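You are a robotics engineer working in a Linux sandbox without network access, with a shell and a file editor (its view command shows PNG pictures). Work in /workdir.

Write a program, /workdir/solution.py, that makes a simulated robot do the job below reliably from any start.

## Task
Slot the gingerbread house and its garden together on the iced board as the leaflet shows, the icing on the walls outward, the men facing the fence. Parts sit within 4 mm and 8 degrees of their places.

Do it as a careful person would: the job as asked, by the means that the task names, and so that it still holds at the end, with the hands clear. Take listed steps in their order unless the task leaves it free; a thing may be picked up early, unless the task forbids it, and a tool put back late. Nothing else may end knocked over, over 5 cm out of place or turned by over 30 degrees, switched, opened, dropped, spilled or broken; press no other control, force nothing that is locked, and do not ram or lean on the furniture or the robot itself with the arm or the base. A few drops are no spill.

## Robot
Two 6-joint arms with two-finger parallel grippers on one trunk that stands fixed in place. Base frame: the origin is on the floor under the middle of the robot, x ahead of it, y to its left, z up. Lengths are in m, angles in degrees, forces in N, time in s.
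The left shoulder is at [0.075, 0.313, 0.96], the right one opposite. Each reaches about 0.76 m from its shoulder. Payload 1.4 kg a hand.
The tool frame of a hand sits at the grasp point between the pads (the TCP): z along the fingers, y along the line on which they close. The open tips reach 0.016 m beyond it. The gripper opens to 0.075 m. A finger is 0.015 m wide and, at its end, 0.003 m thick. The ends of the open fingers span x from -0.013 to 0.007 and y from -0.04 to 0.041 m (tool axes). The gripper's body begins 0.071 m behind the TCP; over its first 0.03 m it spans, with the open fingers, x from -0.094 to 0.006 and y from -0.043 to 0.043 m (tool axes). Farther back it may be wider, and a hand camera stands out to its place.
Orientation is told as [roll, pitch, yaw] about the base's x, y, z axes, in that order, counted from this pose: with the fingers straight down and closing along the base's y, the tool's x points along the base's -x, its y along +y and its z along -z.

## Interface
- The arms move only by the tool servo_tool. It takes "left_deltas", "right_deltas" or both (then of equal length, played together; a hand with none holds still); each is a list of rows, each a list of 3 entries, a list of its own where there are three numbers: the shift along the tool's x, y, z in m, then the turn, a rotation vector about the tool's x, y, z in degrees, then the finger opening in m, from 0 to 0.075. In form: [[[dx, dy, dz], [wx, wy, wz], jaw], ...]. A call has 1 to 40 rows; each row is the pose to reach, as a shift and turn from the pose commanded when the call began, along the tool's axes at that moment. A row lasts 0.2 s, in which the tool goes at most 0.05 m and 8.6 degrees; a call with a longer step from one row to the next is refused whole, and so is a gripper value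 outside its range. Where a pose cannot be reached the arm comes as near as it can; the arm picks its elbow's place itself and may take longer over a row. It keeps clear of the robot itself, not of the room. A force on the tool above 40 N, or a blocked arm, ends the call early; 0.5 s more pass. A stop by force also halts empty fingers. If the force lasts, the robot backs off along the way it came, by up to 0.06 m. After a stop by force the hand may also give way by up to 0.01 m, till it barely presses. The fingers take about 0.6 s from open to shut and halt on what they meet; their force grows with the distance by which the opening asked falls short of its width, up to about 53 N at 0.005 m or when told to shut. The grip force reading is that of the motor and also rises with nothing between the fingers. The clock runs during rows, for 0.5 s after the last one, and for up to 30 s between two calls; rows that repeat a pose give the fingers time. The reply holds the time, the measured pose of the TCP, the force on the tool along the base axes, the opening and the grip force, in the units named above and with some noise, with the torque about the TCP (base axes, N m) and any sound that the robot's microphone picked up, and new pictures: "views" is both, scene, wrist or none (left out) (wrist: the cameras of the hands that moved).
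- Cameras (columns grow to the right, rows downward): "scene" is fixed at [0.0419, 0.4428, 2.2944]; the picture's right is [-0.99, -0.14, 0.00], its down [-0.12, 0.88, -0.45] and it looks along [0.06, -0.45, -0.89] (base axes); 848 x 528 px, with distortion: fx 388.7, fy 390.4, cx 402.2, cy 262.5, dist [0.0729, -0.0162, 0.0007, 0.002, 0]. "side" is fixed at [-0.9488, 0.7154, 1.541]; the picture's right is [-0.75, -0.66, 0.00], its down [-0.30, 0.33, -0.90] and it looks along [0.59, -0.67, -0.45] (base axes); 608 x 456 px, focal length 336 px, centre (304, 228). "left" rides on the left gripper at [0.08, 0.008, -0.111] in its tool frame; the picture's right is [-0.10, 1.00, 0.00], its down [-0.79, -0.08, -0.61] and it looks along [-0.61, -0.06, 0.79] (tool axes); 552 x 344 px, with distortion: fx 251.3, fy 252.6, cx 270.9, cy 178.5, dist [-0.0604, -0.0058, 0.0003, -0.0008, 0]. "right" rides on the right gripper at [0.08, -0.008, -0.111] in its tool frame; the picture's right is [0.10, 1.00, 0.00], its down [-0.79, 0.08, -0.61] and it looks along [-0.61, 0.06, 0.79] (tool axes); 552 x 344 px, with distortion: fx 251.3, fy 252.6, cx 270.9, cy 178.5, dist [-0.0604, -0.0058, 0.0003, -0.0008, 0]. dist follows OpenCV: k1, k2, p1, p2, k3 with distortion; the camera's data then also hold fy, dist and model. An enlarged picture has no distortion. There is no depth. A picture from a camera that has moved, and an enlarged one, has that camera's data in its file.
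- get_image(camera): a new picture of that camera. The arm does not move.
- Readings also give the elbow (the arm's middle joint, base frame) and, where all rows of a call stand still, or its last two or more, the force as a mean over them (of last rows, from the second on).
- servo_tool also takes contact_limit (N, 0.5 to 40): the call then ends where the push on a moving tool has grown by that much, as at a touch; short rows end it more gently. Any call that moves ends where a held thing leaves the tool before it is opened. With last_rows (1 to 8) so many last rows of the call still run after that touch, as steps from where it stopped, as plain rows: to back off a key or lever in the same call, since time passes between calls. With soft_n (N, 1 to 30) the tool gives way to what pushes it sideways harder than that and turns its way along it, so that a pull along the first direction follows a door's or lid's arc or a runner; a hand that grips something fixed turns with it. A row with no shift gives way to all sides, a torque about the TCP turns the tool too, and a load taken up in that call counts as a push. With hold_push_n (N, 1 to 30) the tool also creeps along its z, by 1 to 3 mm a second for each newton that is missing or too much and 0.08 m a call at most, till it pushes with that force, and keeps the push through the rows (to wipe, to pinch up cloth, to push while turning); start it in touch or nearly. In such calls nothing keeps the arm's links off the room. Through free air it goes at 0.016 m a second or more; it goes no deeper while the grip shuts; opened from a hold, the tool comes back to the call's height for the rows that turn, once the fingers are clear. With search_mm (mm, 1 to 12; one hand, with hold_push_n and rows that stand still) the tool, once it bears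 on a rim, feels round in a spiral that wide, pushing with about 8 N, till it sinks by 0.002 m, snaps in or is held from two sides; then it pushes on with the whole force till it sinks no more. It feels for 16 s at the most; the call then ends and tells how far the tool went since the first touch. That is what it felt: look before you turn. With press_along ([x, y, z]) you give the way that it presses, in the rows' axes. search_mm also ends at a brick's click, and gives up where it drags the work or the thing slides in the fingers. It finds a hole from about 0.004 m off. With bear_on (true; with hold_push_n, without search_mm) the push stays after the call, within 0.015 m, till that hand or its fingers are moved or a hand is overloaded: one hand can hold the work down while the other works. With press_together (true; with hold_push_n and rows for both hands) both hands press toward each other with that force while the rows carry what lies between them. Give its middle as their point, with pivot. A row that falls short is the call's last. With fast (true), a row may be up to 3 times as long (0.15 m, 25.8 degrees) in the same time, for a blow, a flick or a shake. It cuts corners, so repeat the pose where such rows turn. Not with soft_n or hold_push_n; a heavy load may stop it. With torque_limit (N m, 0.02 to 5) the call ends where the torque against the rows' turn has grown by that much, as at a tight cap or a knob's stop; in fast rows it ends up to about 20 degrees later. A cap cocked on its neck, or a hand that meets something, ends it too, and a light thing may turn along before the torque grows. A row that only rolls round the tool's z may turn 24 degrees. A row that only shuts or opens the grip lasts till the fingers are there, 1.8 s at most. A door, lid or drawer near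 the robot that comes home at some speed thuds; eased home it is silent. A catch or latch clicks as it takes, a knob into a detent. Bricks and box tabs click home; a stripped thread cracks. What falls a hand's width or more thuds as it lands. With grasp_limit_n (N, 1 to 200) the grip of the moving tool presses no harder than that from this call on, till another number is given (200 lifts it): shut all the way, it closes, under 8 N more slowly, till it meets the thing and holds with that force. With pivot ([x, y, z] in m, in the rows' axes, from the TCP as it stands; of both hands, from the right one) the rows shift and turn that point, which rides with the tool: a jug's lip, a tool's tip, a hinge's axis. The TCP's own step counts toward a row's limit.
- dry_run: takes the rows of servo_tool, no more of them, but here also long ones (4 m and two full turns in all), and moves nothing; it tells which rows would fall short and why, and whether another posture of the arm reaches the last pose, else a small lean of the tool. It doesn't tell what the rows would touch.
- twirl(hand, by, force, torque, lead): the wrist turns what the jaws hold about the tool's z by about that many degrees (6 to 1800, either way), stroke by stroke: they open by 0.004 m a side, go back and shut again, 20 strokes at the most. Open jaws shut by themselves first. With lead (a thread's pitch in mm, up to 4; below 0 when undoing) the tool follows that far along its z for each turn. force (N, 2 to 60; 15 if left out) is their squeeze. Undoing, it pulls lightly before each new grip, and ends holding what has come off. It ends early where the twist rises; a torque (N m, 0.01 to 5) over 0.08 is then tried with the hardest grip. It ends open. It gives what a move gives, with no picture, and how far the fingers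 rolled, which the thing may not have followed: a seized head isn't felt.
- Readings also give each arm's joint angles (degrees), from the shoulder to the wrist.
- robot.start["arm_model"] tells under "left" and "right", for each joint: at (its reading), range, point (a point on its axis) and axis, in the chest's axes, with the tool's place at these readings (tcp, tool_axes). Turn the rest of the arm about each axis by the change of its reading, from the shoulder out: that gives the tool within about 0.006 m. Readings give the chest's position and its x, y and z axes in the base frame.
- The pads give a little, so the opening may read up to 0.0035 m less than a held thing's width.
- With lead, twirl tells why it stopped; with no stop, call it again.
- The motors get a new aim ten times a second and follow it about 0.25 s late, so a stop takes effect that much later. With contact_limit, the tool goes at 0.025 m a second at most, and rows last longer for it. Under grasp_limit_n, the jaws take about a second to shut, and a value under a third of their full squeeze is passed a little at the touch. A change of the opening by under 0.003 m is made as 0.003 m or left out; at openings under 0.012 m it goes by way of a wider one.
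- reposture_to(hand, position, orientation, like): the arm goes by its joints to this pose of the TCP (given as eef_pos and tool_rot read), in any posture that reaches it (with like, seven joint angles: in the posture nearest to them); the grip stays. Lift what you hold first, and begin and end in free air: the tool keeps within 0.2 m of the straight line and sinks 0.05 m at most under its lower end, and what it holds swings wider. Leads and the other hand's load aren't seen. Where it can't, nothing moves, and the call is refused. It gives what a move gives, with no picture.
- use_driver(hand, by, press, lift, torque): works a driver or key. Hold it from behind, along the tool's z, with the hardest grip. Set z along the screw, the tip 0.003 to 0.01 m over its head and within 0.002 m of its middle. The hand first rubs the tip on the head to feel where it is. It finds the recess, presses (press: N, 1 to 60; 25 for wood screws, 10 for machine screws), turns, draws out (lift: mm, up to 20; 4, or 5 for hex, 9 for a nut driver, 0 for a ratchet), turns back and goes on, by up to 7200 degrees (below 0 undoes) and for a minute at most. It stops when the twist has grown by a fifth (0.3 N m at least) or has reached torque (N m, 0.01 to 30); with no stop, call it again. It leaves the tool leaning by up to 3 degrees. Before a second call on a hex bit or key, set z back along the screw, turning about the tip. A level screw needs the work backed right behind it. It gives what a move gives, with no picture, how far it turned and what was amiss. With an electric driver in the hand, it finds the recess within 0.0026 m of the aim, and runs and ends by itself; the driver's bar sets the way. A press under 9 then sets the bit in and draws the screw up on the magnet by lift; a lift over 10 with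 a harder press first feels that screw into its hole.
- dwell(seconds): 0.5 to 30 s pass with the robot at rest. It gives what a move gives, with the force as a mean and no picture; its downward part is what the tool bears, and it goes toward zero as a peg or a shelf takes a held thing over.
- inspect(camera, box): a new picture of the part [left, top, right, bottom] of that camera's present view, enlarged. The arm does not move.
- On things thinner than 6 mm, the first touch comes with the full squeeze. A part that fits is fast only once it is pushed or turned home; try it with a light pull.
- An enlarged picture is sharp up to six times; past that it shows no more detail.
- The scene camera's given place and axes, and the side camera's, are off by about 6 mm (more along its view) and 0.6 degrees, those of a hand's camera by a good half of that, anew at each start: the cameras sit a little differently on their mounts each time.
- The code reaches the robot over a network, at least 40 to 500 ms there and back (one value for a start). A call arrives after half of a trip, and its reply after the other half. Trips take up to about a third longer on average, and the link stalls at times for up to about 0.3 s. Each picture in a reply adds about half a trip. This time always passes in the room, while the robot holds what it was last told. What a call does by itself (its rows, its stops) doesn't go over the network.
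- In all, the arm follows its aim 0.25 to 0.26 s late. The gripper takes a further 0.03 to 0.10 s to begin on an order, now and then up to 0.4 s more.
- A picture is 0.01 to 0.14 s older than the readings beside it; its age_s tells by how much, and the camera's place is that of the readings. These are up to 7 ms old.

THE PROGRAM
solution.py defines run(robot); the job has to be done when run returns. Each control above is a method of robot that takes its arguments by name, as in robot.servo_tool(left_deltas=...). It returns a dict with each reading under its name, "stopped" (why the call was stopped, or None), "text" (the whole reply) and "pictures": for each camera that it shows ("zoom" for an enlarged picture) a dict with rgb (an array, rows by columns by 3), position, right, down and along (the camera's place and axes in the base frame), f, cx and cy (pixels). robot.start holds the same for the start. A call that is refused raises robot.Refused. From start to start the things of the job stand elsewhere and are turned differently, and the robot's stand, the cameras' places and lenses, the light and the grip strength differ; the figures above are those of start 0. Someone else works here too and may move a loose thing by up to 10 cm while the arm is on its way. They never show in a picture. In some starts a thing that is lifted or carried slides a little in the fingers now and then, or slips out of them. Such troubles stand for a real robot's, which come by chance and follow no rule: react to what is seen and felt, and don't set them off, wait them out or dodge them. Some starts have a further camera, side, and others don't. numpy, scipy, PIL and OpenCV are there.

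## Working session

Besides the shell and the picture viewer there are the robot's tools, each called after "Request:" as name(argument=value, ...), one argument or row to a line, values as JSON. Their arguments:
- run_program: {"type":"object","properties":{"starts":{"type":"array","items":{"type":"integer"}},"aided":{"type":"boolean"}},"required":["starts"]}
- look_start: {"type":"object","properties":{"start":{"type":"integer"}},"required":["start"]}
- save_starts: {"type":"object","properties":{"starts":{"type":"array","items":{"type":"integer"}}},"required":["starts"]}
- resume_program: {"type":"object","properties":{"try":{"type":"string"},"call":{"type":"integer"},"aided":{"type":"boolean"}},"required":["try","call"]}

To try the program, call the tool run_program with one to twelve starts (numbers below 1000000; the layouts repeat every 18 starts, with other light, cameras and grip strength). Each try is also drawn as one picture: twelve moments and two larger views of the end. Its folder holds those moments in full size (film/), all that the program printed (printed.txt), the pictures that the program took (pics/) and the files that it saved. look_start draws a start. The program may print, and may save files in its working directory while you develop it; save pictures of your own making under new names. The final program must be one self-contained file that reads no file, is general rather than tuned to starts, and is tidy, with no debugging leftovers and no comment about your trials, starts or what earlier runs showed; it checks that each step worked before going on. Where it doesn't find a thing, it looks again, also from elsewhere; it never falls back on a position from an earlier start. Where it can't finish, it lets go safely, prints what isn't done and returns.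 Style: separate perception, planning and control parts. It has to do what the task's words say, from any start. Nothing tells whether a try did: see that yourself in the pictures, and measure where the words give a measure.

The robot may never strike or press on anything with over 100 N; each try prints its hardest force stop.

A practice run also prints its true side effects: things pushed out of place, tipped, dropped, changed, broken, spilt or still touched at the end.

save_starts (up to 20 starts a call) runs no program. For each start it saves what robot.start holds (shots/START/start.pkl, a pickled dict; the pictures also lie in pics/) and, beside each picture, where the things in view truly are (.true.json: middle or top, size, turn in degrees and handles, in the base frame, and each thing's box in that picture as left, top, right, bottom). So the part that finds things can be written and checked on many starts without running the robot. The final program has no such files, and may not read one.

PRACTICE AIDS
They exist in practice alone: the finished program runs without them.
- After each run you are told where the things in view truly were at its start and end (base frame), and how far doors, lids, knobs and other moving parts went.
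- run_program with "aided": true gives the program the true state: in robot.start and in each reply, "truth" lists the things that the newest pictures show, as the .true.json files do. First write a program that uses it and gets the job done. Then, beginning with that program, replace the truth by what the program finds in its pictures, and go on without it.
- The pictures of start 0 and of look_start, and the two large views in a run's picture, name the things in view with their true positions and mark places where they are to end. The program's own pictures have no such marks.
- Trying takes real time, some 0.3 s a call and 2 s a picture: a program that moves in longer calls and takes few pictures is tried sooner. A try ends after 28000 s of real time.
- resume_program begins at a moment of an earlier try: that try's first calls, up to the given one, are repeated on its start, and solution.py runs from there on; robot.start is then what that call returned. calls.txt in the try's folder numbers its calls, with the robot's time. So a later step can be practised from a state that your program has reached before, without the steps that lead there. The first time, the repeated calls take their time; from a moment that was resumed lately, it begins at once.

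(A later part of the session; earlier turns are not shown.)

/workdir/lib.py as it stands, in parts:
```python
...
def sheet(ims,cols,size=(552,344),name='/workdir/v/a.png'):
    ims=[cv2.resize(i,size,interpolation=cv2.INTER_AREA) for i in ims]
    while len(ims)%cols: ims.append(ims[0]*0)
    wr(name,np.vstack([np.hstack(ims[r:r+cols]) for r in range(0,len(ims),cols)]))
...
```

```bash
cd /workdir && cat src/a_geometry.py src/b_kit.py
```

```text
"""Build the gingerbread house and its garden on the iced board, in the leaflet's order.

Parts of this file: geometry, the kit's shapes, perception, planning, control, and the job.
Lengths are in metres and angles in radians, except where a name or comment says mm or degrees.
"""
import cv2
import numpy as np
from scipy.spatial.transform import Rotation

# ======================================================================================
# Geometry
# ======================================================================================

MM = 1e-3
DEG = np.pi / 180
UP = np.array([0.0, 0.0, 1.0])
FINGERS_DOWN = np.diag([-1.0, 1.0, -1.0, 1.0])


def pose(x=0.0, y=0.0, z=0.0, yaw=0.0, pitch=0.0, roll=0.0):
    """4 x 4 pose from a place and from turns about the fixed x (roll), y (pitch) and z (yaw) axes."""
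    T = np.eye(4)
    T[:3, :3] = Rotation.from_euler("xyz", [roll, pitch, yaw]).as_matrix()
    T[:3, 3] = x, y, z
    return T


def inverse(T):
    out = np.eye(4)
    out[:3, :3] = T[:3, :3].T
    out[:3, 3] = -T[:3, :3].T @ T[:3, 3]
    return out


def apply(T, points):
    return np.asarray(points) @ T[:3, :3].T + T[:3, 3]


def from_step(step):
    """Pose from six numbers: a shift and a rotation vector."""
    T = np.eye(4)
    T[:3, :3] = Rotation.from_rotvec(step[3:]).as_matrix()
    T[:3, 3] = step[:3]
    return T


def to_step(T):
    return np.r_[T[:3, 3], Rotation.from_matrix(T[:3, :3]).as_rotvec()]


def gap(A, B):
    """The step that leads from pose A to pose B, in A's axes."""
    return to_step(inverse(A) @ B)


def blend(A, B, share):
    return A @ from_step(gap(A, B) * share)


def shifted(T, shift):
    out = T.copy()
    out[:3, 3] += shift
    return out


def yaw_of(T):
    return np.arctan2(T[1, 0], T[0, 0])


def wrap(angle):
    return (angle + np.pi) % (2 * np.pi) - np.pi


def unit(v):
    return v / np.maximum(np.linalg.norm(v, axis=-1, keepdims=True), 1e-12)


def spread(shift_mm, turn_deg):
    """Six standard deviations of a pose, each given as one number or as three."""
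    return np.r_[np.ones(3) * shift_mm * MM, np.ones(3) * turn_deg * DEG]


class Prism:
    """A flat outline with holes (mm), drawn out along one axis from `low` to `high` (mm)."""

    AXES = {"z": np.eye(3), "y": np.array([[1.0, 0, 0], [0, 0, 1], [0, 1, 0]]),
            "x": np.array([[0.0, 1, 0], [0, 0, 1], [1, 0, 0]])}

    def __init__(self, outline, holes, axis, low, high, colour):
        self.rings = [self._wound(outline, 1)] + [self._wound(hole, -1) for hole in holes]
        self.axes = self.AXES[axis]
        self.low, self.high, self.colour = low * MM, high * MM, colour
        self.starts = np.vstack(self.rings)
        self.sides = np.vstack([np.roll(ring, -1, 0) - ring for ring in self.rings])
        self.box = np.array([[*self.starts.min(0), self.low], [*self.starts.max(0), self.high]])

    @staticmethod
    def _wound(ring, sense):
        ring = np.array(ring, float) * MM
        after = np.roll(ring, -1, 0)
        area = np.sum(ring[:, 0] * after[:, 1] - ring[:, 1] * after[:, 0])
        return ring if area * sense > 0 else ring[::-1]

    def edges(self):
        """Each convex edge as (start, end, normal of one face, normal of the other, is a hole's edge)."""
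        for number, ring in enumerate(self.rings):
            after = np.roll(ring, -1, 0)
            along = unit(after - ring)
            normals = np.c_[along[:, 1], -along[:, 0], np.zeros(len(ring))]
            for i in range(len(ring)):
                found = [([*ring[i], level], [*after[i], level], cap * UP, normals[i])
                         for level, cap in ((self.low, -1), (self.high, 1))]
                if np.cross(normals[i - 1], normals[i])[2] > 1e-3:
                    found.append(([*ring[i], self.low], [*ring[i], self.high], normals[i - 1], normals[i]))
                for edge in found:
                    yield (*(np.array(edge) @ self.axes), number > 0)

    def _covers(self, flat):
        """Whether points of the outline's plane lie on the material."""
        rel = flat[:, None, :] - self.starts
        rise = self.sides[:, 1]
        spans = (rel[..., 1] < 0) != (rel[..., 1] < rise)
        left = rel[..., 0] < self.sides[:, 0] * rel[..., 1] / np.where(rise == 0, 1, rise)
        return (spans & left).sum(1) % 2 == 1

    def hides(self, eye, points):
        """Whether the prism lies between the eye and each point."""
        eye, rays = self.axes @ eye, (points - eye) @ self.axes.T
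        ends = (self.box[:, None, :] - eye) / np.where(np.abs(rays) < 1e-9, 1e-9, rays)
        enter, leave = np.maximum(ends.min(0).max(1), 0), np.minimum(ends.max(0).min(1), 1)
        hidden = enter < leave
        if hidden.any():
            first = eye[:2] + rays[hidden, :2] * enter[hidden, None]
            run = rays[hidden, :2] * (leave - enter)[hidden, None]
            rel = self.starts - first[:, None, :]
            det = run[:, None, 0] * self.sides[:, 1] - run[:, None, 1] * self.sides[:, 0]
            det = np.where(np.abs(det) < 1e-15, 1e-15, det)
            on_run = (rel[..., 0] * self.sides[:, 1] - rel[..., 1] * self.sides[:, 0]) / det
            on_side = (rel[..., 0] * run[:, None, 1] - rel[..., 1] * run[:, None, 0]) / det
            crosses = ((on_run >= 0) & (on_run <= 1) & (on_side >= 0) & (on_side <= 1)).any(1)
            hidden[hidden] = crosses | self._covers(first + run / 2)
        return hidden

    def distance(self, points):
        """How far each point is from the prism; negative inside."""
        local = points @ self.axes.T
        rel = local[:, None, :2] - self.starts
        share = np.clip((rel * self.sides).sum(2) / (self.sides ** 2).sum(1), 0, 1)
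        flat = np.linalg.norm(rel - share[..., None] * self.sides, axis=2).min(1)
        flat = np.where(self._covers(local[:, :2]), -flat, flat)
        deep = np.maximum(self.low - local[:, 2], local[:, 2] - self.high)
        return np.hypot(np.maximum(flat, 0), np.maximum(deep, 0)) + np.minimum(np.maximum(flat, deep), 0)


class Shape:
    """Prisms that make one rigid thing, with points strung along its edges for matching to pictures."""

    def __init__(self, *prisms, spacing=1.0):
        self.prisms = prisms
        rows, colours = [], []
        for prism in prisms:
            for start, end, first, second, in_hole in prism.edges():
                length = np.linalg.norm(end - start)
                count = max(1, int(length / (spacing * MM)))
                for k in range(count):
                    share = (k + 0.5) / count
                    rows.append(np.r_[start + (end - start) * share, (end - start) / length, first, second,
                                      in_hole, min(share, 1 - share) * length, length / count])
                    colours.append(prism.colour)
        rows = np.array(rows)
        self.points, self.along, self.first, self.second = (rows[:, k:k + 3] for k in (0, 3, 6, 9))
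        self.in_hole, self.to_corner, self.pitch = rows[:, 12] > 0, rows[:, 13], rows[:, 14]
        self.colours = np.array(colours)
        self.box = np.array([self.points.min(0), self.points.max(0)])

    def distance(self, points):
        return np.min([prism.distance(points) for prism in self.prisms], axis=0)


class Body:
    """A frame that hangs on another frame (or on the robot's base), with a shape if it is a thing."""

    def __init__(self, name, shape=None, local=None, parent=None):
        self.name, self.shape, self.parent = name, shape, parent
        self.local = np.eye(4) if local is None else local

    @property
    def world(self):
        return self.local if self.parent is None else self.parent.world @ self.local

    def hangs_on(self, other):
        return self is other or (self.parent is not None and self.parent.hangs_on(other))

    def hang_on(self, parent):
        """Change the parent without moving."""
        world = self.world
        self.parent, self.local = parent, world if parent is None else inverse(parent.world) @ world


# ======================================================================================
# The kit: shapes of its parts, and their places in the racks and on the board (mm)
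# ======================================================================================
# A biscuit's frame: origin in the middle of its foot, x along it, z up, icing toward -y.
# The board's frame: origin in the middle of its top, x along it, the fence toward -y.
# A rack's frame: origin on its top under the gable, axes as those of the biscuits in it.

WHITE, WOOD, GINGER, RED, GREEN, CANDY, BLACK = range(7)
THICK = 7.0
SLOT = 8.4
SLOT_DEPTH = 12.0
ROOF_PITCH = 40 * DEG
APEX = 125.0


def mirrored(half):
    return [*half, *((-x, y) for x, y in half[::-1] if x != 0)]


def rectangle(x, y, width, depth):
    return [(x + a * width / 2, y + b * depth / 2) for a, b in ((-1, -1), (1, -1), (1, 1), (-1, 1))]


def arc(x, y, radius, first=0, last=345, count=24):
    return [(x + radius * np.cos(a), y + radius * np.sin(a)) for a in np.linspace(first, last, count) * DEG]


def biscuit(half, holes=(), colour=GINGER):
    return Shape(Prism(mirrored(half), holes, "y", -THICK / 2, THICK / 2, colour))


def on_slope(down, out):
    """The point of a gable's outline that lies so far down from its apex and so far out from its slope."""
    cos, sin = np.cos(ROOF_PITCH), np.sin(ROOF_PITCH)
    return down * cos + out * sin, APEX - down * sin + out * cos


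def gable(holes):
    peg = [on_slope(*p) for p in ((30.5, 0), (30.5, 7), (28, 10), (21, 10), (18.5, 7), (18.5, 0))]
    return biscuit([(55, 0), (56, 2), (56, 78), (44.2, 87.9), (44.2, 48), (35.8, 48), (35.8, 84), (34.5, 96),
                    *peg, (0, APEX)], holes)


def rack_shape(side, slots):
    holes = [arc(side * x, y, 6.7) if length is None else rectangle(side * x, y, length, SLOT)
             for x, y, length in slots]
    return Shape(Prism(rectangle(side * 45, -112, 240, 285), holes, "z", -17, 0, WOOD))


DOOR_GABLE = gable([mirrored([(12, 12), *arc(0, 47, 12, 0, 90, 4)[:-1], (0, 59)])])
WINDOW_GABLE = gable([])
WALL = biscuit([(30.6, 0), (31.8, 4), (31.8, 36), (40.2, 36), (40.2, 4), (41.4, 0), (52, 0), (52, 72)])
DOOR = biscuit([(11.5, 0), (12.5, 2), *arc(0, 44.5, 12.5, 0, 90, 5)[:-1], (0, 57)], colour=RED)
SHORT_TREE = biscuit([(13, 0), (14, 2), (14, 20), (28, 20), (17.5, 44), (22.5, 44), (12, 68), (5.4, 68),
                      (4.2, 64), (4.2, 44)], colour=GREEN)
TALL_TREE = biscuit([(4.2, 32), (4.2, 4), (5.4, 0), (14, 0), (14, 8), (28, 8), (17.5, 32), (22.5, 32), (12, 56),
                     (17, 56), (0, 86)], colour=GREEN)
MAN = biscuit([(15, 0), (16, 2), (16, 16), (14.5, 18), (9.5, 42), (20, 42), (24, 45), (25, 49), (24, 53), (20, 56),
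               (6, 56), *arc(0, 66.5, 11.5, -40, 90, 7)[:-1], (0, 78)], [[(-3, 17), (3, 17), (0, 27)]])
FENCE = biscuit([(37, 0), (38, 2), (38, 36), (28.5, 46), (19, 36), (9.5, 46), (0, 36)])
POST = Shape(Prism(arc(0, 0, 6), [], "z", 0, 60, CANDY))
RIDGE_STICK = Shape(Prism(arc(0, 0, 6), [], "x", -55, 55, CANDY))
# A roof's frame: origin in the middle of its underside, x toward the eave, y along the ridge.
ROOF_HOLE, KNOB = -22.0, -7.0
ROOF = Shape(Prism(rectangle(0, 0, 86, 112), [rectangle(ROOF_HOLE, y, 13.4, 9) for y in (-36, 36)], "z", 0, THICK,
                   GINGER),
             Prism(arc(KNOB, 0, 10), [], "z", THICK, THICK + 18, RED))

BOARD_SLOTS = [(0, 76, 114, SLOT), (0, 4, 114, SLOT), (19, -17, SLOT, 26.5), (-108, 34.5, 29.5, SLOT),
               (108, 20, 33.7, SLOT), (-70, -45, 33.7, SLOT), (-88, -90, 78, SLOT), (88, -90, 78, SLOT)]
BOARD = Shape(Prism([p for x, y, a in ((128, 98, 0), (-128, 98, 90), (-128, -98, 180), (128, -98, 270))
                     for p in arc(x, y, 12, a, a + 90, 4)],
                    [rectangle(*slot) for slot in BOARD_SLOTS] + [arc(x, -90, 6.7) for x in (-28, 28)],
                    "z", -SLOT_DEPTH, 0, WHITE))
RACK_SLOTS = [(0, 0, 114), (0, -60, 106), (115, -60, 33.7), (-15, -115, 78), (135, -115, None), (115, 0, 29.5)]
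RACKS = {"left": rack_shape(1, RACK_SLOTS + [(70, -115, 26.5)]), "right": rack_shape(-1, RACK_SLOTS)}
```

```bash
cd /workdir && cat src/c_perception.py lib.py kin.py explib.py
```

```text
# ======================================================================================
# Perception
# ======================================================================================

def rising(value, low, high):
    return np.clip((value - low) / (high - low), 0, 1)


def colour_share(rgb, colour):
    """How much (0 to 1) white-balanced pixels look like a colour of the kit."""
    red, green, blue = (np.log(rgb[..., k] + 6) for k in range(3))
    warm, yellow = red - green, green - blue
    if colour == GINGER:
        return rising(warm, 0.3, 0.46) * rising(yellow, 0.15, 0.35)
    if colour == RED:
        return rising(warm, 0.5, 0.8) * rising(-yellow, -0.35, -0.15)
    if colour == GREEN:
        return rising(-warm, 0.05, 0.3) * rising(yellow, 0.0, 0.2)
    if colour == WOOD:
        return rising(-warm, -0.3, -0.2) * rising(yellow, 0.1, 0.2)
    if colour == BLACK:
        return rising(-green, -np.log(110), -np.log(70)) * rising(-np.abs(red - blue), -0.5, -0.25)
    if colour == CANDY:
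        return rising(-yellow, -0.24, -0.12) * rising(red, np.log(60), np.log(90)) * rising(warm, -0.2, -0.1)
    return rising(-np.abs(red - blue), -0.32, -0.18) * rising(green, np.log(80), np.log(120))


class Picture:
    """One image with its lens. `camera` is a frame with x to the right, y down and z along the view."""

    def __init__(self, data, camera, balance=(1.0, 1.0, 1.0)):
        self.camera = camera
        self.rgb = np.asarray(data["rgb"], np.float32) * np.asarray(balance, np.float32)
        self.height, self.width = self.rgb.shape[:2]
        self.focal = np.array([data["f"], data.get("fy", data["f"])])
        self.centre = np.array([data["cx"], data["cy"]])
        self.dist = np.array(data.get("dist", np.zeros(5)))
        self.blocked = np.zeros((self.height, self.width), np.uint8)
        self._shares = {}

    @staticmethod
    def reported_pose(data):
        T = np.eye(4)
        T[:3, :3] = Rotation.from_matrix(np.array([data["right"], data["down"], data["along"]]).T).as_matrix()
        T[:3, 3] = data["position"]
        return T

    def pixels(self, local):
        """Pixels of points given in the camera's frame; far outside the picture if they are not in front."""
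        flat = local[..., :2] / np.maximum(local[..., 2:], 1e-3)
        x, y = flat[..., 0], flat[..., 1]
        k1, k2, p1, p2, k3 = self.dist
        r = np.minimum(x * x + y * y, 2.5)
        gain = 1 + r * (k1 + r * (k2 + r * k3))
        bent = np.stack([x * gain + 2 * p1 * x * y + p2 * (r + 2 * x * x),
                         y * gain + 2 * p2 * x * y + p1 * (r + 2 * y * y)], -1)
        return np.where((r < 2.5)[..., None], self.centre + self.focal * bent, -1e4)

    def project(self, points):
        return self.pixels(apply(inverse(self.camera.world), points))

    def shows(self, pixels, border=3):
        inside = ((pixels > border) & (pixels < np.array([self.width, self.height]) - border)).all(-1)
        columns, rows = np.moveaxis(np.where(inside[..., None], pixels, 0).astype(int), -1, 0)
        return inside & (self.blocked[rows, columns] == 0)

    def sample(self, image, pixels):
        """Values of an image of this picture's size at a two-dimensional array of pixels."""
        return cv2.remap(image, (pixels - 0.5).astype(np.float32), None, cv2.INTER_LINEAR,
                         borderMode=cv2.BORDER_REPLICATE)

    def share(self, colour, blur=0.0):
        if (colour, blur) not in self._shares:
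            image = colour_share(self.rgb, colour).astype(np.float32) if blur == 0 else \
                cv2.GaussianBlur(self.share(colour), (0, 0), blur)
            self._shares[colour, blur] = image
        return self._shares[colour, blur]


class Contour:
    """The points of a body's edges that a picture should show, and the picture's edges found beside them."""

    def __init__(self, picture, body, scene, spacing=4.0):
        self.picture, self.body = picture, body
        shape = body.shape
        to_camera = inverse(picture.camera.world) @ body.world
        eye = inverse(to_camera)[:3, 3]
        view = unit(eye - shape.points)
        facing = np.c_[(view * shape.first).sum(1), (view * shape.second).sum(1)]
        slab = np.isin(shape.colours, (WHITE, WOOD))
        outline = (facing[:, 0] > 0) != (facing[:, 1] > 0)
        crease = (facing > 0.12).all(1) & ((shape.first * shape.second).sum(1) < 0.8) & (shape.colours != CANDY)
        wanted = np.where(slab, (shape.first[:, 2] > 0.9) & (outline | shape.in_hole), outline | crease)

        local = apply(to_camera, shape.points)
        pixels = picture.pixels(local)
        tangent = (picture.pixels(local + shape.along @ to_camera[:3, :3].T * 1e-4) - pixels) / 1e-4
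        scale = np.linalg.norm(tangent, axis=1)
        wanted &= picture.shows(pixels) & (shape.to_corner * scale > np.where(shape.pitch < 2 * shape.to_corner, 1.5, 0.5))
        walked = np.cumsum(shape.pitch * scale * wanted / np.where(slab & ~shape.in_hole, 3, 1)) // spacing
        index = np.flatnonzero(wanted & (np.diff(walked, prepend=-1) > 0))

        outward = unit(shape.first[index] + shape.second[index])
        lifted = apply(body.world, shape.points[index] + outward * 0.3 * MM)
        index = index[~hidden(picture.camera.world[:3, 3], lifted, scene)]

        self.points, self.colours = shape.points[index], shape.colours[index]
        self.slab, self.crease = slab[index], (crease & ~slab)[index]
        self.in_hole = shape.in_hole[index]
        self.normals = unit(tangent[index][:, ::-1] * [1, -1])
        outward = np.where(self.slab[:, None], shape.second[index], shape.first[index] + shape.second[index])
        beside = picture.pixels(local[index] + outward @ to_camera[:3, :3].T * 1e-4) - pixels[index]
        self.normals *= np.where((beside * self.normals).sum(1) < 0, -1, 1)[:, None]
        self.found = pixels[index]
        self.strength = np.zeros(len(index))

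    def pixels(self):
        return self.picture.project(apply(self.body.world, self.points))

    def misfit(self):
        """Pixels by which each found edge lies outside its point."""
        return ((self.found - self.pixels()) * self.normals).sum(1)

    def match(self, reach):
        """Look along each point's normal, up to `reach` pixels, for the edge that looks like it."""
        if not len(self.points):
            return
        picture, pixels = self.picture, self.pixels()
        offsets = np.arange(-reach - 3, reach + 3.1, 0.5)
        line = pixels[:, None] + self.normals[:, None] * offsets[:, None]
        side = self.normals[:, None, ::-1] * [1, -1]
        profile = sum(picture.sample(picture.rgb, line + side * k) for k in (-1, 0, 1)) / 3
        change = (profile[:, 4:-8] + profile[:, 5:-7] - profile[:, 7:-5] - profile[:, 8:-4]) / 2
        inner, outer = profile[:, 2:-10], profile[:, 10:-2]
        offsets = offsets[6:-6]
        size = np.where(self.slab[:, None], np.maximum(change.mean(2), 0), np.linalg.norm(change, axis=2) / 1.7)
        likeness = np.zeros_like(size)
        for colour in np.unique(self.colours):
            rows = self.colours == colour
            inside, outside = colour_share(inner[rows], colour), colour_share(outer[rows], colour)
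            likeness[rows] = np.where(self.slab[rows, None], 0.4 + 0.6 * inside,
                                      np.where(self.crease[rows, None], 0.6 * inside * outside,
                                               inside * (1 - 0.6 * outside)))
        level = np.maximum(inner, outer).mean(2) + 25
        score = likeness * np.tanh(size / level / 0.2) * np.exp(-0.5 * (offsets / reach) ** 2)
        peak = np.zeros(size.shape, bool)
        peak[:, 1:-1] = (size[:, 1:-1] > size[:, :-2]) & (size[:, 1:-1] >= size[:, 2:]) & (size[:, 1:-1] > 3)
        score = np.where(peak & picture.shows(line[:, 6:-6], 1), score, 0)
        rows, best = np.arange(len(score)), np.clip(score.argmax(1), 1, len(offsets) - 2)
        before, at, after = (size[rows, best + k] for k in (-1, 0, 1))
        fine = np.clip(0.5 * (before - after) / np.minimum(before - 2 * at + after, -1e-6), -0.5, 0.5)
        self.found = pixels + self.normals * (offsets[best] + 0.5 * fine)[:, None]
        self.strength = rising(score[rows, best], 0.04, 0.4)

    def agreement(self, tolerance=1.2):
        """The share of the outline's points that have an edge of the right look within `tolerance` pixels."""
        counted = ~self.crease
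        if not counted.any():
            return 0.0
        return float(np.mean(((self.strength > 0.1) & (np.abs(self.misfit()) < tolerance))[counted]))


def hidden(eye, points, scene):
    """Whether some body of the scene lies between the eye and each point."""
    covered = np.zeros(len(points), bool)
    for body in scene if len(points) else ():
        back = inverse(body.world)
        local_eye, local = apply(back, eye), apply(back, points)
        for prism in body.shape.prisms:
            covered |= prism.hides(local_eye, local)
    return covered


class Fit:
    """Move frames, each within its spread, till the edges of bodies lie on the edges in pictures.

    `free` maps each frame that may move to its six standard deviations, in its own axes.
    """

    def __init__(self, pictures, bodies, free, scene, reaches=(8, 5, 3, 2), expected=None):
        self.free = list(free)
        self.expected = {node: node.local for node in free} | (expected or {})
        self.stiffness = np.concatenate([np.maximum(free[node], 1e-7) ** -2.0 for node in self.free])
        for number, reach in enumerate(reaches):
            if number % 2 == 0:
                self.contours = [Contour(picture, body, scene) for picture in pictures for body in bodies]
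            for contour in self.contours:
                contour.match(reach)
            for _ in range(3):
                self._step(reach / 4)

    def _step(self, tolerance):
        strain = np.concatenate([gap(self.expected[node], node.local) for node in self.free])
        matrix, vector = np.diag(self.stiffness), -self.stiffness * strain
        for contour in self.contours:
            if len(contour.points):
                misfit, slopes = contour.misfit(), self._slopes(contour)
                weights = contour.strength / (1 + (misfit / tolerance) ** 2) ** 2 / (2 * tolerance) ** 2
                matrix += slopes.T @ (slopes * weights[:, None])
                vector += slopes.T @ (weights * misfit)
        self.covariance = np.linalg.inv(matrix)
        for node, step in zip(self.free, (self.covariance @ vector).reshape(-1, 6)):
            node.local = node.local @ from_step(step)

    def _slopes(self, contour):
        """Pixels that each point moves along its normal for a unit step of each free frame."""
        camera = contour.picture.camera
        points = apply(contour.body.world, contour.points)
        local = apply(inverse(camera.world), points)
        pull = contour.normals * contour.picture.focal / local[:, 2:]
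        pull = np.c_[pull, -(pull * local[:, :2]).sum(1) / local[:, 2]] @ camera.world[:3, :3].T
        slopes = np.zeros((len(points), 6 * len(self.free)))
        for k, node in enumerate(self.free):
            sign = int(contour.body.hangs_on(node)) - int(camera.hangs_on(node))
            if sign:
                T = node.world
                slopes[:, 6 * k:6 * k + 6] = sign * np.c_[pull @ T[:3, :3],
                                                          np.cross(points - T[:3, 3], pull) @ T[:3, :3]]
        return slopes

    def count(self, body):
        return sum(int((~c.crease).sum()) for c in self.contours if c.body is body)

    def agreement(self, body):
        return sum(c.agreement() * (~c.crease).sum() for c in self.contours if c.body is body) / max(self.count(body), 1)

    def deviation(self, node):
        k = 6 * self.free.index(node)
        return np.sqrt(np.diag(self.covariance)[k:k + 6])
import glob,json,pickle
for _f in sorted(glob.glob('/workdir/src/[a-y]_*.py')): exec(compile(open(_f).read(),_f,'exec'))
np.set_printoptions(precision=4,suppress=True,linewidth=170)
def loadpic(base):
    p=json.load(open(base+'.json')); p['rgb']=cv2.imread(base+'.png')[:,:,::-1].copy(); return p
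def mk(base):
    d=loadpic(base); return Picture(d,Body('cam',None,Picture.reported_pose(d)))
def draw(pic,contours,k=2):
    im=cv2.resize(np.clip(pic.rgb,0,255).astype('u1'),None,fx=k,fy=k,interpolation=cv2.INTER_CUBIC)
    im[cv2.resize(pic.blocked,None,fx=k,fy=k,interpolation=0)>0,2]=110
    for c in contours:
        if c.picture is not pic or not len(c.points): continue
        for p,m,s,cr in zip(c.pixels(),c.misfit(),c.strength,c.crease):
            col=((0,200,255) if cr else (0,255,0)) if s>0.1 and abs(m)<1.2 else (255,0,255)
            cv2.circle(im,(int((p[0]*k-.5)*16),int((p[1]*k-.5)*16)),16,col,-1,cv2.LINE_AA,4)
    return im
def wr(n,im): cv2.imwrite(n,np.ascontiguousarray(im[:,:,::-1]))
def sheet(ims,cols,size=(552,344),name='/workdir/v/a.png'):
    ims=[cv2.resize(i,size,interpolation=cv2.INTER_AREA) for i in ims]
    while len(ims)%cols: ims.append(ims[0]*0)
    wr(name,np.vstack([np.hstack(ims[r:r+cols]) for r in range(0,len(ims),cols)]))
def edge_table(contours,prism,cap=None):
    "mean outward offset (mm) of found edges per polygon side"
    acc={}
    for c in contours:
        if not len(c.points): continue
        L=c.points@prism.axes.T; m=c.misfit(); T=c.body.world
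        for i,(p,l) in enumerate(zip(c.points,L)):
            if c.strength[i]<0.3 or c.crease[i] or min(abs(l[2]-prism.low),abs(l[2]-prism.high))>1e-6: continue
            rel=l[:2]-prism.starts; sh=np.clip((rel*prism.sides).sum(1)/(prism.sides**2).sum(1),0,1); d=np.linalg.norm(rel-sh[:,None]*prism.sides,axis=1); j=d.argmin()
            if d[j]>1e-5: continue
            n=np.r_[unit(prism.sides[j])[::-1]*[1,-1],0]@prism.axes
            a=c.picture.project(apply(T,np.array([p,p+n*1e-3]))); g=(a[1]-a[0])@c.normals[i]
            if abs(g)>0.6: acc.setdefault(j,[]).append(m[i]/g)
    return {j:(np.median(v),len(v)) for j,v in sorted(acc.items())}
def show_edges(contours,prism,minlen=3):
    for j,(m,n) in edge_table(contours,prism).items():
        if np.linalg.norm(prism.sides[j])*1e3>minlen: print('  (%.1f,%.1f)-(%.1f,%.1f) %+.2f n%d'%(*prism.starts[j]*1e3,*(prism.starts[j]+prism.sides[j])*1e3,m,n),end=';')
    print()
import numpy as np
from scipy.spatial.transform import Rotation as Rot
J=[0,1,3,4,5,6]
def rodr(a,t):
    K=np.array([[0,-a[2],a[1]],[a[2],0,-a[0]],[-a[1],a[0],0]])
    return np.eye(3)+np.sin(t)*K+(1-np.cos(t))*K@K
class Kin:
    def __init__(s,start,hand):
        m=start['arm_model'][hand]
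        s.at=np.radians(np.array(m['at'])[J]); s.lim=np.radians(np.array(m['range'])[J])
        s.pt=np.array(m['point'])[J]+start['chest position']; s.ax=np.array(m['axis'])[J]; s.ax/=np.linalg.norm(s.ax,axis=1)[:,None]
        s.tcp=np.array(m['tcp'])+start['chest position']; s.R=Rot.from_matrix(np.array(m['tool_axes']).T).as_matrix()
    def fk(s,q,jac=False):
        R=np.eye(3);t=np.zeros(3);P=[];A=[]
        for j in range(6):
            P.append(R@s.pt[j]+t);A.append(R@s.ax[j])
            r=rodr(s.ax[j],q[j]-s.at[j]); t=t+R@(s.pt[j]-r@s.pt[j]); R=R@r
        p=R@s.tcp+t; Rt=R@s.R
        if jac:
            A=np.array(A);P=np.array(P)
            return p,Rt,np.vstack([np.cross(A,p-P).T,A.T]),P,A
        return p,Rt
R0=np.diag([-1.,1,-1])
LIM=np.radians([[-148,173],[-88,118],[2,175],[-88,88],[2,178],[-118,118]])
def ik(hand,p,R):
    "vectorised; returns q (...,6) and reach slack"
    s=1 if hand=='left' else -1
    W=p-0.1663*R[...,2]-0.044*R[...,0]-np.array([0.06,0.3*s,0.96])
    az=np.arctan2(W[...,1],W[...,0]); er=np.stack([np.cos(az),np.sin(az),0*az],-1); et=np.stack([-np.sin(az),np.cos(az),0*az],-1)
    z=R[...,2]; zr=(z*er).sum(-1); zt=(z*et).sum(-1)
    phi=np.arctan2(zr,-z[...,2]); psi=np.arcsin(np.clip(zt,-1,1))
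    r=np.hypot(W[...,0],W[...,1])-0.02-0.074*np.sin(phi); h=W[...,2]+0.074*np.cos(phi)
    a=0.264;b=np.hypot(.245,.06); D=np.hypot(r,h); c=(D*D-a*a-b*b)/(2*a*b); e=np.arccos(np.clip(c,-1,1))
    q2=np.arctan2(r,h)-np.arctan2(b*np.sin(e),a+b*np.cos(e)); q3=e+np.arctan2(.06,.245)
    q4=np.pi-q2-q3-phi
    x0=-(er*np.cos(phi)[...,None]+np.array([0,0,1.])*np.sin(phi)[...,None]); y0=np.cross(z,x0)
    roll=np.arctan2((R[...,0]*y0).sum(-1),(R[...,0]*x0).sum(-1))
    q=np.stack([-s*az,q2,q3,q4,np.pi/2+s*psi,-s*roll],-1)
    return q,a+b-D
def margin(hand,p,R):
    q,sl=ik(hand,p,R); m=np.degrees(np.minimum(q-LIM[:,0],LIM[:,1]-q)).min(-1)
    return np.minimum(m,sl*1000)
import numpy as np, cv2, json, pickle
from scipy.spatial.transform import Rotation as Rot
np.set_printoptions(precision=4,suppress=True,linewidth=200)
def rot_of(rpy): return Rot.from_euler('xyz',rpy,degrees=True).as_matrix()@R0
def rpy_of(R): return Rot.from_matrix(R@R0.T).as_euler('xyz',degrees=True)
def save(n,p):
    cv2.imwrite(n+'.png',p['rgb'][:,:,::-1])
    json.dump({k:(v.tolist() if hasattr(v,'tolist') else v) for k,v in p.items() if k!='rgb'},open(n+'.json','w'))
def zoom_at(robot,hand,pic,P,w,name):
    q=np.array([pic['right'],pic['down'],pic['along']])@(np.array(P)-pic['position'])
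    u=pic['cx']+pic['f']*q[0]/q[2]; v=pic['cy']+pic['f']*q[1]/q[2]
    H,W=pic['rgb'].shape[:2]; h=w*H/W
    u=np.clip(u,w/2,W-w/2); v=np.clip(v,h/2,H-h/2)
    r=robot.inspect(camera=hand,box=[int(u-w/2),int(v-h/2),int(u+w/2),int(v+h/2)]); save(name,r['pictures']['zoom']); return r
class Arm:
    def __init__(s,robot,hand):
        s.robot=robot; s.hand=hand; s.r=robot.start; s.k=Kin(robot.start,hand); s.p=np.array(s.r[hand+'_eef_pos']); s.R=rot_of(s.r[hand+'_tool_rot']); s.jaw=0.075
    def play(s,poses,views='none',**kw):
        while poses:
            part,poses=poses[:40],poses[40:]
            rows=[[(s.R.T@(p-s.p)).tolist(),Rot.from_matrix(s.R.T@R).as_rotvec(degrees=True).tolist(),s.jaw] for p,R in part]
            s.r=s.robot.servo_tool(**{s.hand+'_deltas':rows},views=views if not poses else 'none',**kw)
            s.p,s.R=part[-1]
            if s.r['stopped'] or 'short' in s.r['text']: print('!!',s.r['stopped'],[l for l in s.r['text'].split('\n') if 'short' in l])
        return s.r
    def go(s,p,o,jaw=None,step=0.03,hold=1,**kw):
        R=rot_of(o) if np.ndim(o)==1 else o; p=np.array(p,float)
        if jaw is not None: s.jaw=jaw
        w=Rot.from_matrix(s.R.T@R).as_rotvec()
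        n=int(max(1,np.ceil(max(np.linalg.norm(p-s.p)/step,np.degrees(np.linalg.norm(w))/7))))
        poses=[(s.p+(p-s.p)*t,s.R@Rot.from_rotvec(w*t).as_matrix()) for t in np.minimum(1,np.arange(1,n+hold+1)/n)]
        m=min(margin(s.hand,a,b) for a,b in poses)
        if m<0.5: raise Exception('unreachable %s %s %.1f'%(p,o,m))
        return s.play(poses,**kw)
    def goq(s,q,jaw=None,hold=1,**kw):
        if jaw is not None: s.jaw=jaw
        q0=ik(s.hand,s.p,s.R)[0]; n=int(max(1,np.ceil(np.degrees(np.abs(q-q0)).sum()/7)))
        return s.play([s.k.fk(q0+(q-q0)*t) for t in np.minimum(1,np.arange(1,n+hold+1)/n)],**kw)
    def gj(s,p,o,**kw):
        R=rot_of(o) if np.ndim(o)==1 else o
        if margin(s.hand,np.array(p),R)<0.5: raise Exception('unreachable %s %s'%(p,o))
        return s.goq(ik(s.hand,np.array(p),R)[0],**kw)
    def qm(s): return ik(s.hand,np.array(s.r[s.hand+'_eef_pos']),rot_of(s.r[s.hand+'_tool_rot']))[0]
    def show(s,tag):
        r=s.r;h=s.hand
        e=(np.array(r[h+'_eef_pos'])-s.p)*1000; qc=np.degrees(ik(h,s.p,s.R)[0])
        print(tag,r['time_s'],r[h+'_eef_pos'],'err',np.round(e,1),'dq',np.round(np.array(r[h+'_joint angles'])[J]-qc,2),r[h+'_ft_force'],r[h+'_grip_width'],r['stopped'])
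```

```bash
cd /workdir && ls runs runs/010_start0 runs/009_start14 runs/003_start0/pics start0/pics; cat shots/0/pics/000_scene.true.json | head -c 3500
```

```text
runs:
002_start1
003_start0
004_start0
005_start0
006_start0
007_start0
008_start0
009_start14
010_start0

runs/003_start0/pics:
000_left.json
000_left.png
000_right.json
000_right.png
000_scene.json
000_scene.png
000_side.json
000_side.png
002_left.json
002_left.png
004_left.json
004_left.png
007_zoom.json
007_zoom.png
008_zoom.json
008_zoom.png
009_zoom.json
009_zoom.png

runs/009_start14:
calls.txt
film
film.png
l_door_full.json
l_door_full.png
l_door_own.json
l_door_own.png
l_door_pre.json
l_door_pre.png
l_door_zoom.json
l_door_zoom.png
l_doorgable_full.json
l_doorgable_full.png
l_doorgable_own.json
l_doorgable_own.png
l_doorgable_pre.json
l_doorgable_pre.png
l_doorgable_zoom.json
l_doorgable_zoom.png
l_fence_full.json
l_fence_full.png
l_fence_own.json
l_fence_own.png
l_fence_pre.json
l_fence_pre.png
l_fence_zoom.json
l_fence_zoom.png
l_man_full.json
l_man_full.png
l_man_own.json
l_man_own.png
l_man_pre.json
l_man_pre.png
l_man_zoom.json
l_man_zoom.png
l_roof_full.json
l_roof_full.png
l_roof_own.json
l_roof_own.png
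l_roof_pre.json
l_roof_pre.png
l_roof_zoom.json
l_roof_zoom.png
l_shorttreebiscuit_full.json
l_shorttreebiscuit_full.png
l_shorttreebiscuit_own.json
l_shorttreebiscuit_own.png
l_shorttreebiscuit_pre.json
l_shorttreebiscuit_pre.png
l_shorttreebiscuit_zoom.json
l_shorttreebiscuit_zoom.png
l_wall_full.json
l_wall_full.png
l_wall_own.json
l_wall_own.png
l_wall_pre.json
l_wall_pre.png
l_wall_zoom.json
l_wall_zoom.png
pics
printed.txt
r_talltreebiscuit_full.json
r_talltreebiscuit_full.png
r_talltreebiscuit_own.json
r_talltreebiscuit_own.png
r_talltreebiscuit_pre.json
r_talltreebiscuit_pre.png
r_talltreebiscuit_zoom.json
r_talltreebiscuit_zoom.png
r_windowgable_full.json
r_windowgable_full.png
r_windowgable_own.json
r_windowgable_own.png
r_windowgable_pre.json
r_windowgable_pre.png
r_windowgable_zoom.json
r_windowgable_zoom.png
solution.py

runs/010_start0:
ba.json
ba.png
ba_z0.json
ba_z0.png
ba_z1.json
ba_z1.png
bb.json
bb.png
bb_z0.json
bb_z0.png
calls.txt
fa.json
fa.png
fa_z0.json
fa_z0.png
fa_z1.json
fa_z1.png
fb.json
fb.png
fb_z0.json
fb_z0.png
fb_z1.json
fb_z1.png
fc.json
fc.png
fc_z0.json
fc_z0.png
film
film.png
ga.json
ga.png
ga_z0.json
ga_z0.png
ga_z1.json
ga_z1.png
gb.json
gb.png
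gb_z0.json
gb_z0.png
gb_z1.json
gb_z1.png
pics
printed.txt
ra.json
ra.png
ra_z0.json
ra_z0.png
solution.py
ta.json
ta.png
ta_z0.json
ta_z0.png
ta_z1.json
ta_z1.png
tb.json
tb.png
tb_z0.json
tb_z0.png
tb_z1.json
tb_z1.png

start0/pics:
000_left.json
000_left.png
000_right.json
000_right.png
000_scene.json
000_scene.png
000_side.json
000_side.png
{"time_s": 0.0, "things": [{"name": "iced cake board", "centre": [0.447, 0.038, 0.752], "size": [0.29, 0.23, 0.024], "yaw": -87.0, "tilt": 0, "foot_top_z": [0.74, 0.764], "box": [283, 298, 352, 373]}, {"name": "door gable", "centre": [0.564, 0.375, 0.807], "size": [0.112, 0.007, 0.125], "yaw": -90.0, "tilt": 0, "foot_top_z": [0.745, 0.87], "box": [251, 400, 271, 436]}, {"name": "window gable", "centre": [0.561, -0.329, 0.807], "size": [0.112, 0.007, 0.125], "yaw": -94.0, "tilt": 0, "foot_top_z": [0.745, 0.87], "box": [306, 233, 318, 262]}, {"name": "gingerbread wall", "centre": [0.504, 0.375, 0.781], "size": [0.104, 0.007, 0.072], "yaw": -90.0, "tilt": 0, "foot_top_z": [0.745, 0.817], "box": [270, 403, 286, 437]}, {"name": "gingerbread wall", "centre": [0.501, -0.325, 0.781], "size": [0.104, 0.007, 0.072], "yaw": -94.0, "tilt": 0, "foot_top_z": [0.745, 0.817], "box": [320, 236, 330, 263]}, {"name": "gingerbread door", "centre": [0.449, 0.305, 0.774], "size": [0.025, 0.007, 0.057], "yaw": -90.0, "tilt": 0, "foot_top_z": [0.745, 0.802], "box": [296, 398, 302, 407]}, {"name": "short tree biscuit", "centre": [0.564, 0.26, 0.779], "size": [0.056, 0.007, 0.068], "yaw": -90.0, "tilt": 0, "foot_top_z": [0.745, 0.813], "box": [267, 378, 277, 393]}, {"name": "tall tree biscuit", "centre": [0.569, -0.214, 0.788], "size": [0.056, 0.007, 0.086], "yaw": -94.0, "tilt": 0, "foot_top_z": [0.745, 0.831], "box": [301, 265, 308, 279]}, {"name": "gingerbread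 man", "centre": [0.504, 0.26, 0.784], "size": [0.05, 0.007, 0.078], "yaw": -90.0, "tilt": 0, "foot_top_z": [0.745, 0.823], "box": [284, 379, 291, 393]}, {"name": "gingerbread man", "centre": [0.509, -0.21, 0.784], "size": [0.05, 0.007, 0.078], "yaw": -94.0, "tilt": 0, "foot_top_z": [0.745, 0.823], "box": [314, 267, 320, 279]}, {"name": "gingerbread fence", "centre": [0.449, 0.39, 0.768], "size": [0.076, 0.007, 0.046], "yaw": -90.0, "tilt": 0, "foot_top_z": [0.745, 0.791], "box": [288, 415, 298, 439]}, {"name": "gingerbread fence", "centre": [0.445, -0.336, 0.768], "size": [0.076, 0.007, 0.046], "yaw": -94.0, "tilt": 0, "foot_top_z": [0.745, 0.791], "box": [335, 242, 342, 260]}, {"name": "short peppermint stick", "centre": [0.449, 0.24, 0.775], "size": [0.012, 0.012, 0.06], "yaw": -90.0, "tilt": 0, "foot_top_z": [0.745, 0.805], "box": [301, 380, 307, 386]}, {"name": "short peppermint stick", "centre": [0.455, -0.186, 0.775], "size": [0.012, 0.012, 0.06], "yaw": -94.0, "tilt": 0, "foot_top_z": [0.745, 0.805], "box": [326, 276, 331, 283]}, {"name": "gingerbread roof", "centre": [0.374, 0.375, 0.769], "size": [0.086, 0.112, 0.025], "yaw": -90.0, "tilt": 0, "foot_top_z": [0.757, 0.782], "box": [297, 411, 333, 438]}, {"name": "gingerbread roof", "centre": [0.322, -0.351, 0.769], "size": [0.086, 0.112, 0.025], "yaw": 27.0, "tilt": 0, "foot_top_z": [0.757, 0.782], "box": [354, 239, 379, 267]}]}
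```

View /workdir/start0/pics/000_scene.png

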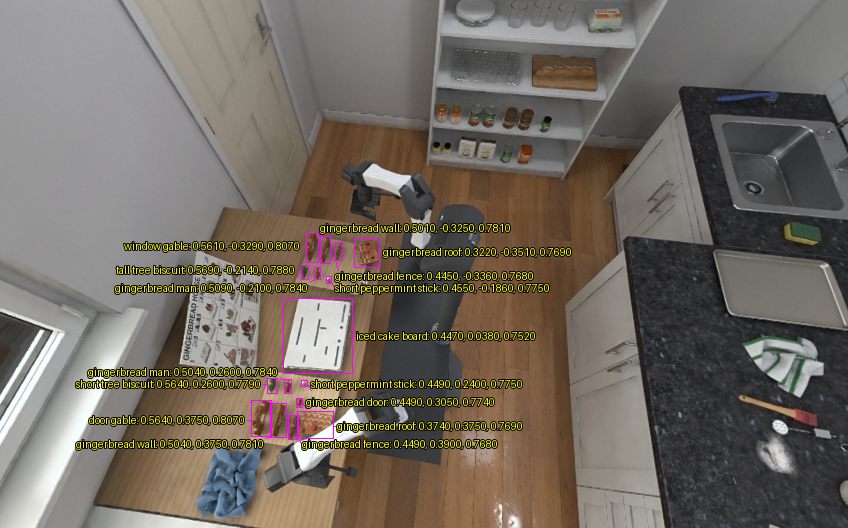

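View /workdir/runs/003_start0/pics/007_zoom.png

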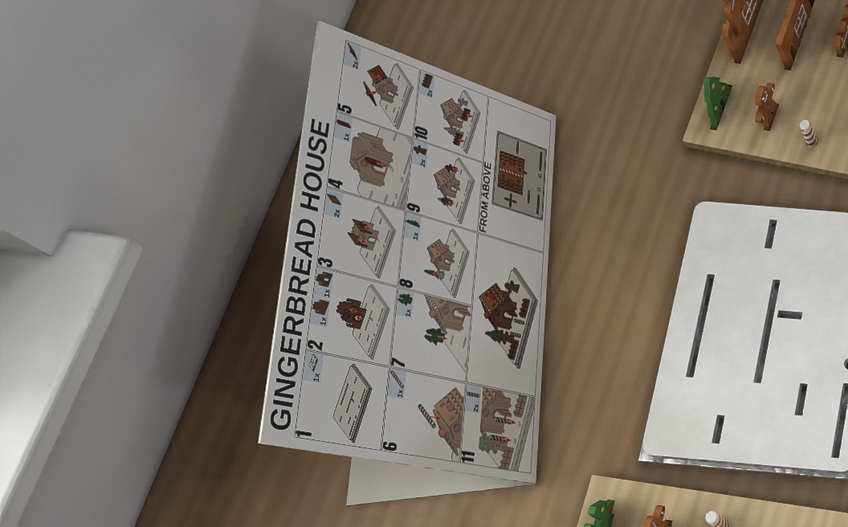

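```bash
cd /workdir && python3 -c "
from lib import *
ims=[cv2.imread('runs/009_start14/%s.png'%n)[:,:,::-1] for n in ['l_doorgable_full','l_doorgable_own','l_doorgable_pre','l_man_zoom','l_man_own','r_talltreebiscuit_full']]
sheet(ims,2,(736,459))
"; cat runs/009_start14/solution.py | sed -n 88,140p
```

```text
        e=(np.array(r[h+'_eef_pos'])-s.p)*1000; qc=np.degrees(ik(h,s.p,s.R)[0])
        print(tag,r['time_s'],r[h+'_eef_pos'],'err',np.round(e,1),'dq',np.round(np.array(r[h+'_joint angles'])[J]-qc,2),r[h+'_ft_force'],r[h+'_grip_width'],r['stopped'])
def run(robot):
    A={'left':Arm(robot,'left'),'right':Arm(robot,'right')}
    T=robot.start['truth']
    for h,o,s in(('left','right',1),('right','left',-1)):
        a,b=A[h],A[o]
        a.gj([0.3,0.35*s,0.98],[0,0,0])
        b.gj([0.3,-0.3*s,0.98],[0,0,0])
        b.gj([0.36,-0.06*s,0.92],[0,-35,80*s],jaw=0.075)
        k=0
        for t in T[1:]:
            if t['centre'][1]*s<0 or 'stick' in t['name']: continue
            k+=1
            n=h[0]+'_'+t['name'].replace('gingerbread ','').replace(' ','')
            if h=='right' and t['name'][12:] in('man','fence','wall'): continue
            c=np.array(t['centre']); c[2]=t['foot_top_z'][1]-0.012
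            O=[0,0,t['yaw']+90-90*s]
            if 'roof' in n:
                if h=='right': continue
                c[2]=0.782; O=[0,0,0]
            a.gj([c[0],c[1],0.93],O,jaw=0.045,hold=2)
            a.go(c+[0,0,0.03],O,step=0.02,views='wrist'); save(n+'_pre',a.r['pictures'][h])
            a.go(c,O,step=0.01); a.go(c,O,jaw=0,hold=4,grasp_limit_n=20); a.show(n)
            a.go([c[0]-0.01*0,c[1],0.90],O,step=0.01)
            a.gj([0.33,0.25*s,0.98],[0,0,-45*s])
            if 'roof' in n: a.gj([0.36,0.12*s,0.90],[-60,0,0],hold=2,views='wrist')
            else: a.gj([0.35,0.04*s,0.90],[0,0,0],hold=2,views='wrist')
            save(n+'_own',a.r['pictures'][h]); a.show(n)
            r=robot.get_image(camera=o); pic=r['pictures'][o]; save(n+'_full',pic)
            hh=t['size'][2] if 'roof' not in n else 0.02
            zoom_at(robot,o,pic,np.array(a.r[h+'_eef_pos'])-[0,0,hh/2-0.012],max(0.11,t['size'][0]*1.5,hh*2.1)/0.22*251,n+'_zoom')
            a.gj([0.33,0.25*s,0.98],[0,0,0]); a.gj([0.17,0.52*s,0.95],[0,0,30*s]); a.go(a.p,a.R,jaw=0.06,hold=3)
        b.gj([0.3,-0.3*s,0.98],[0,0,0])
```

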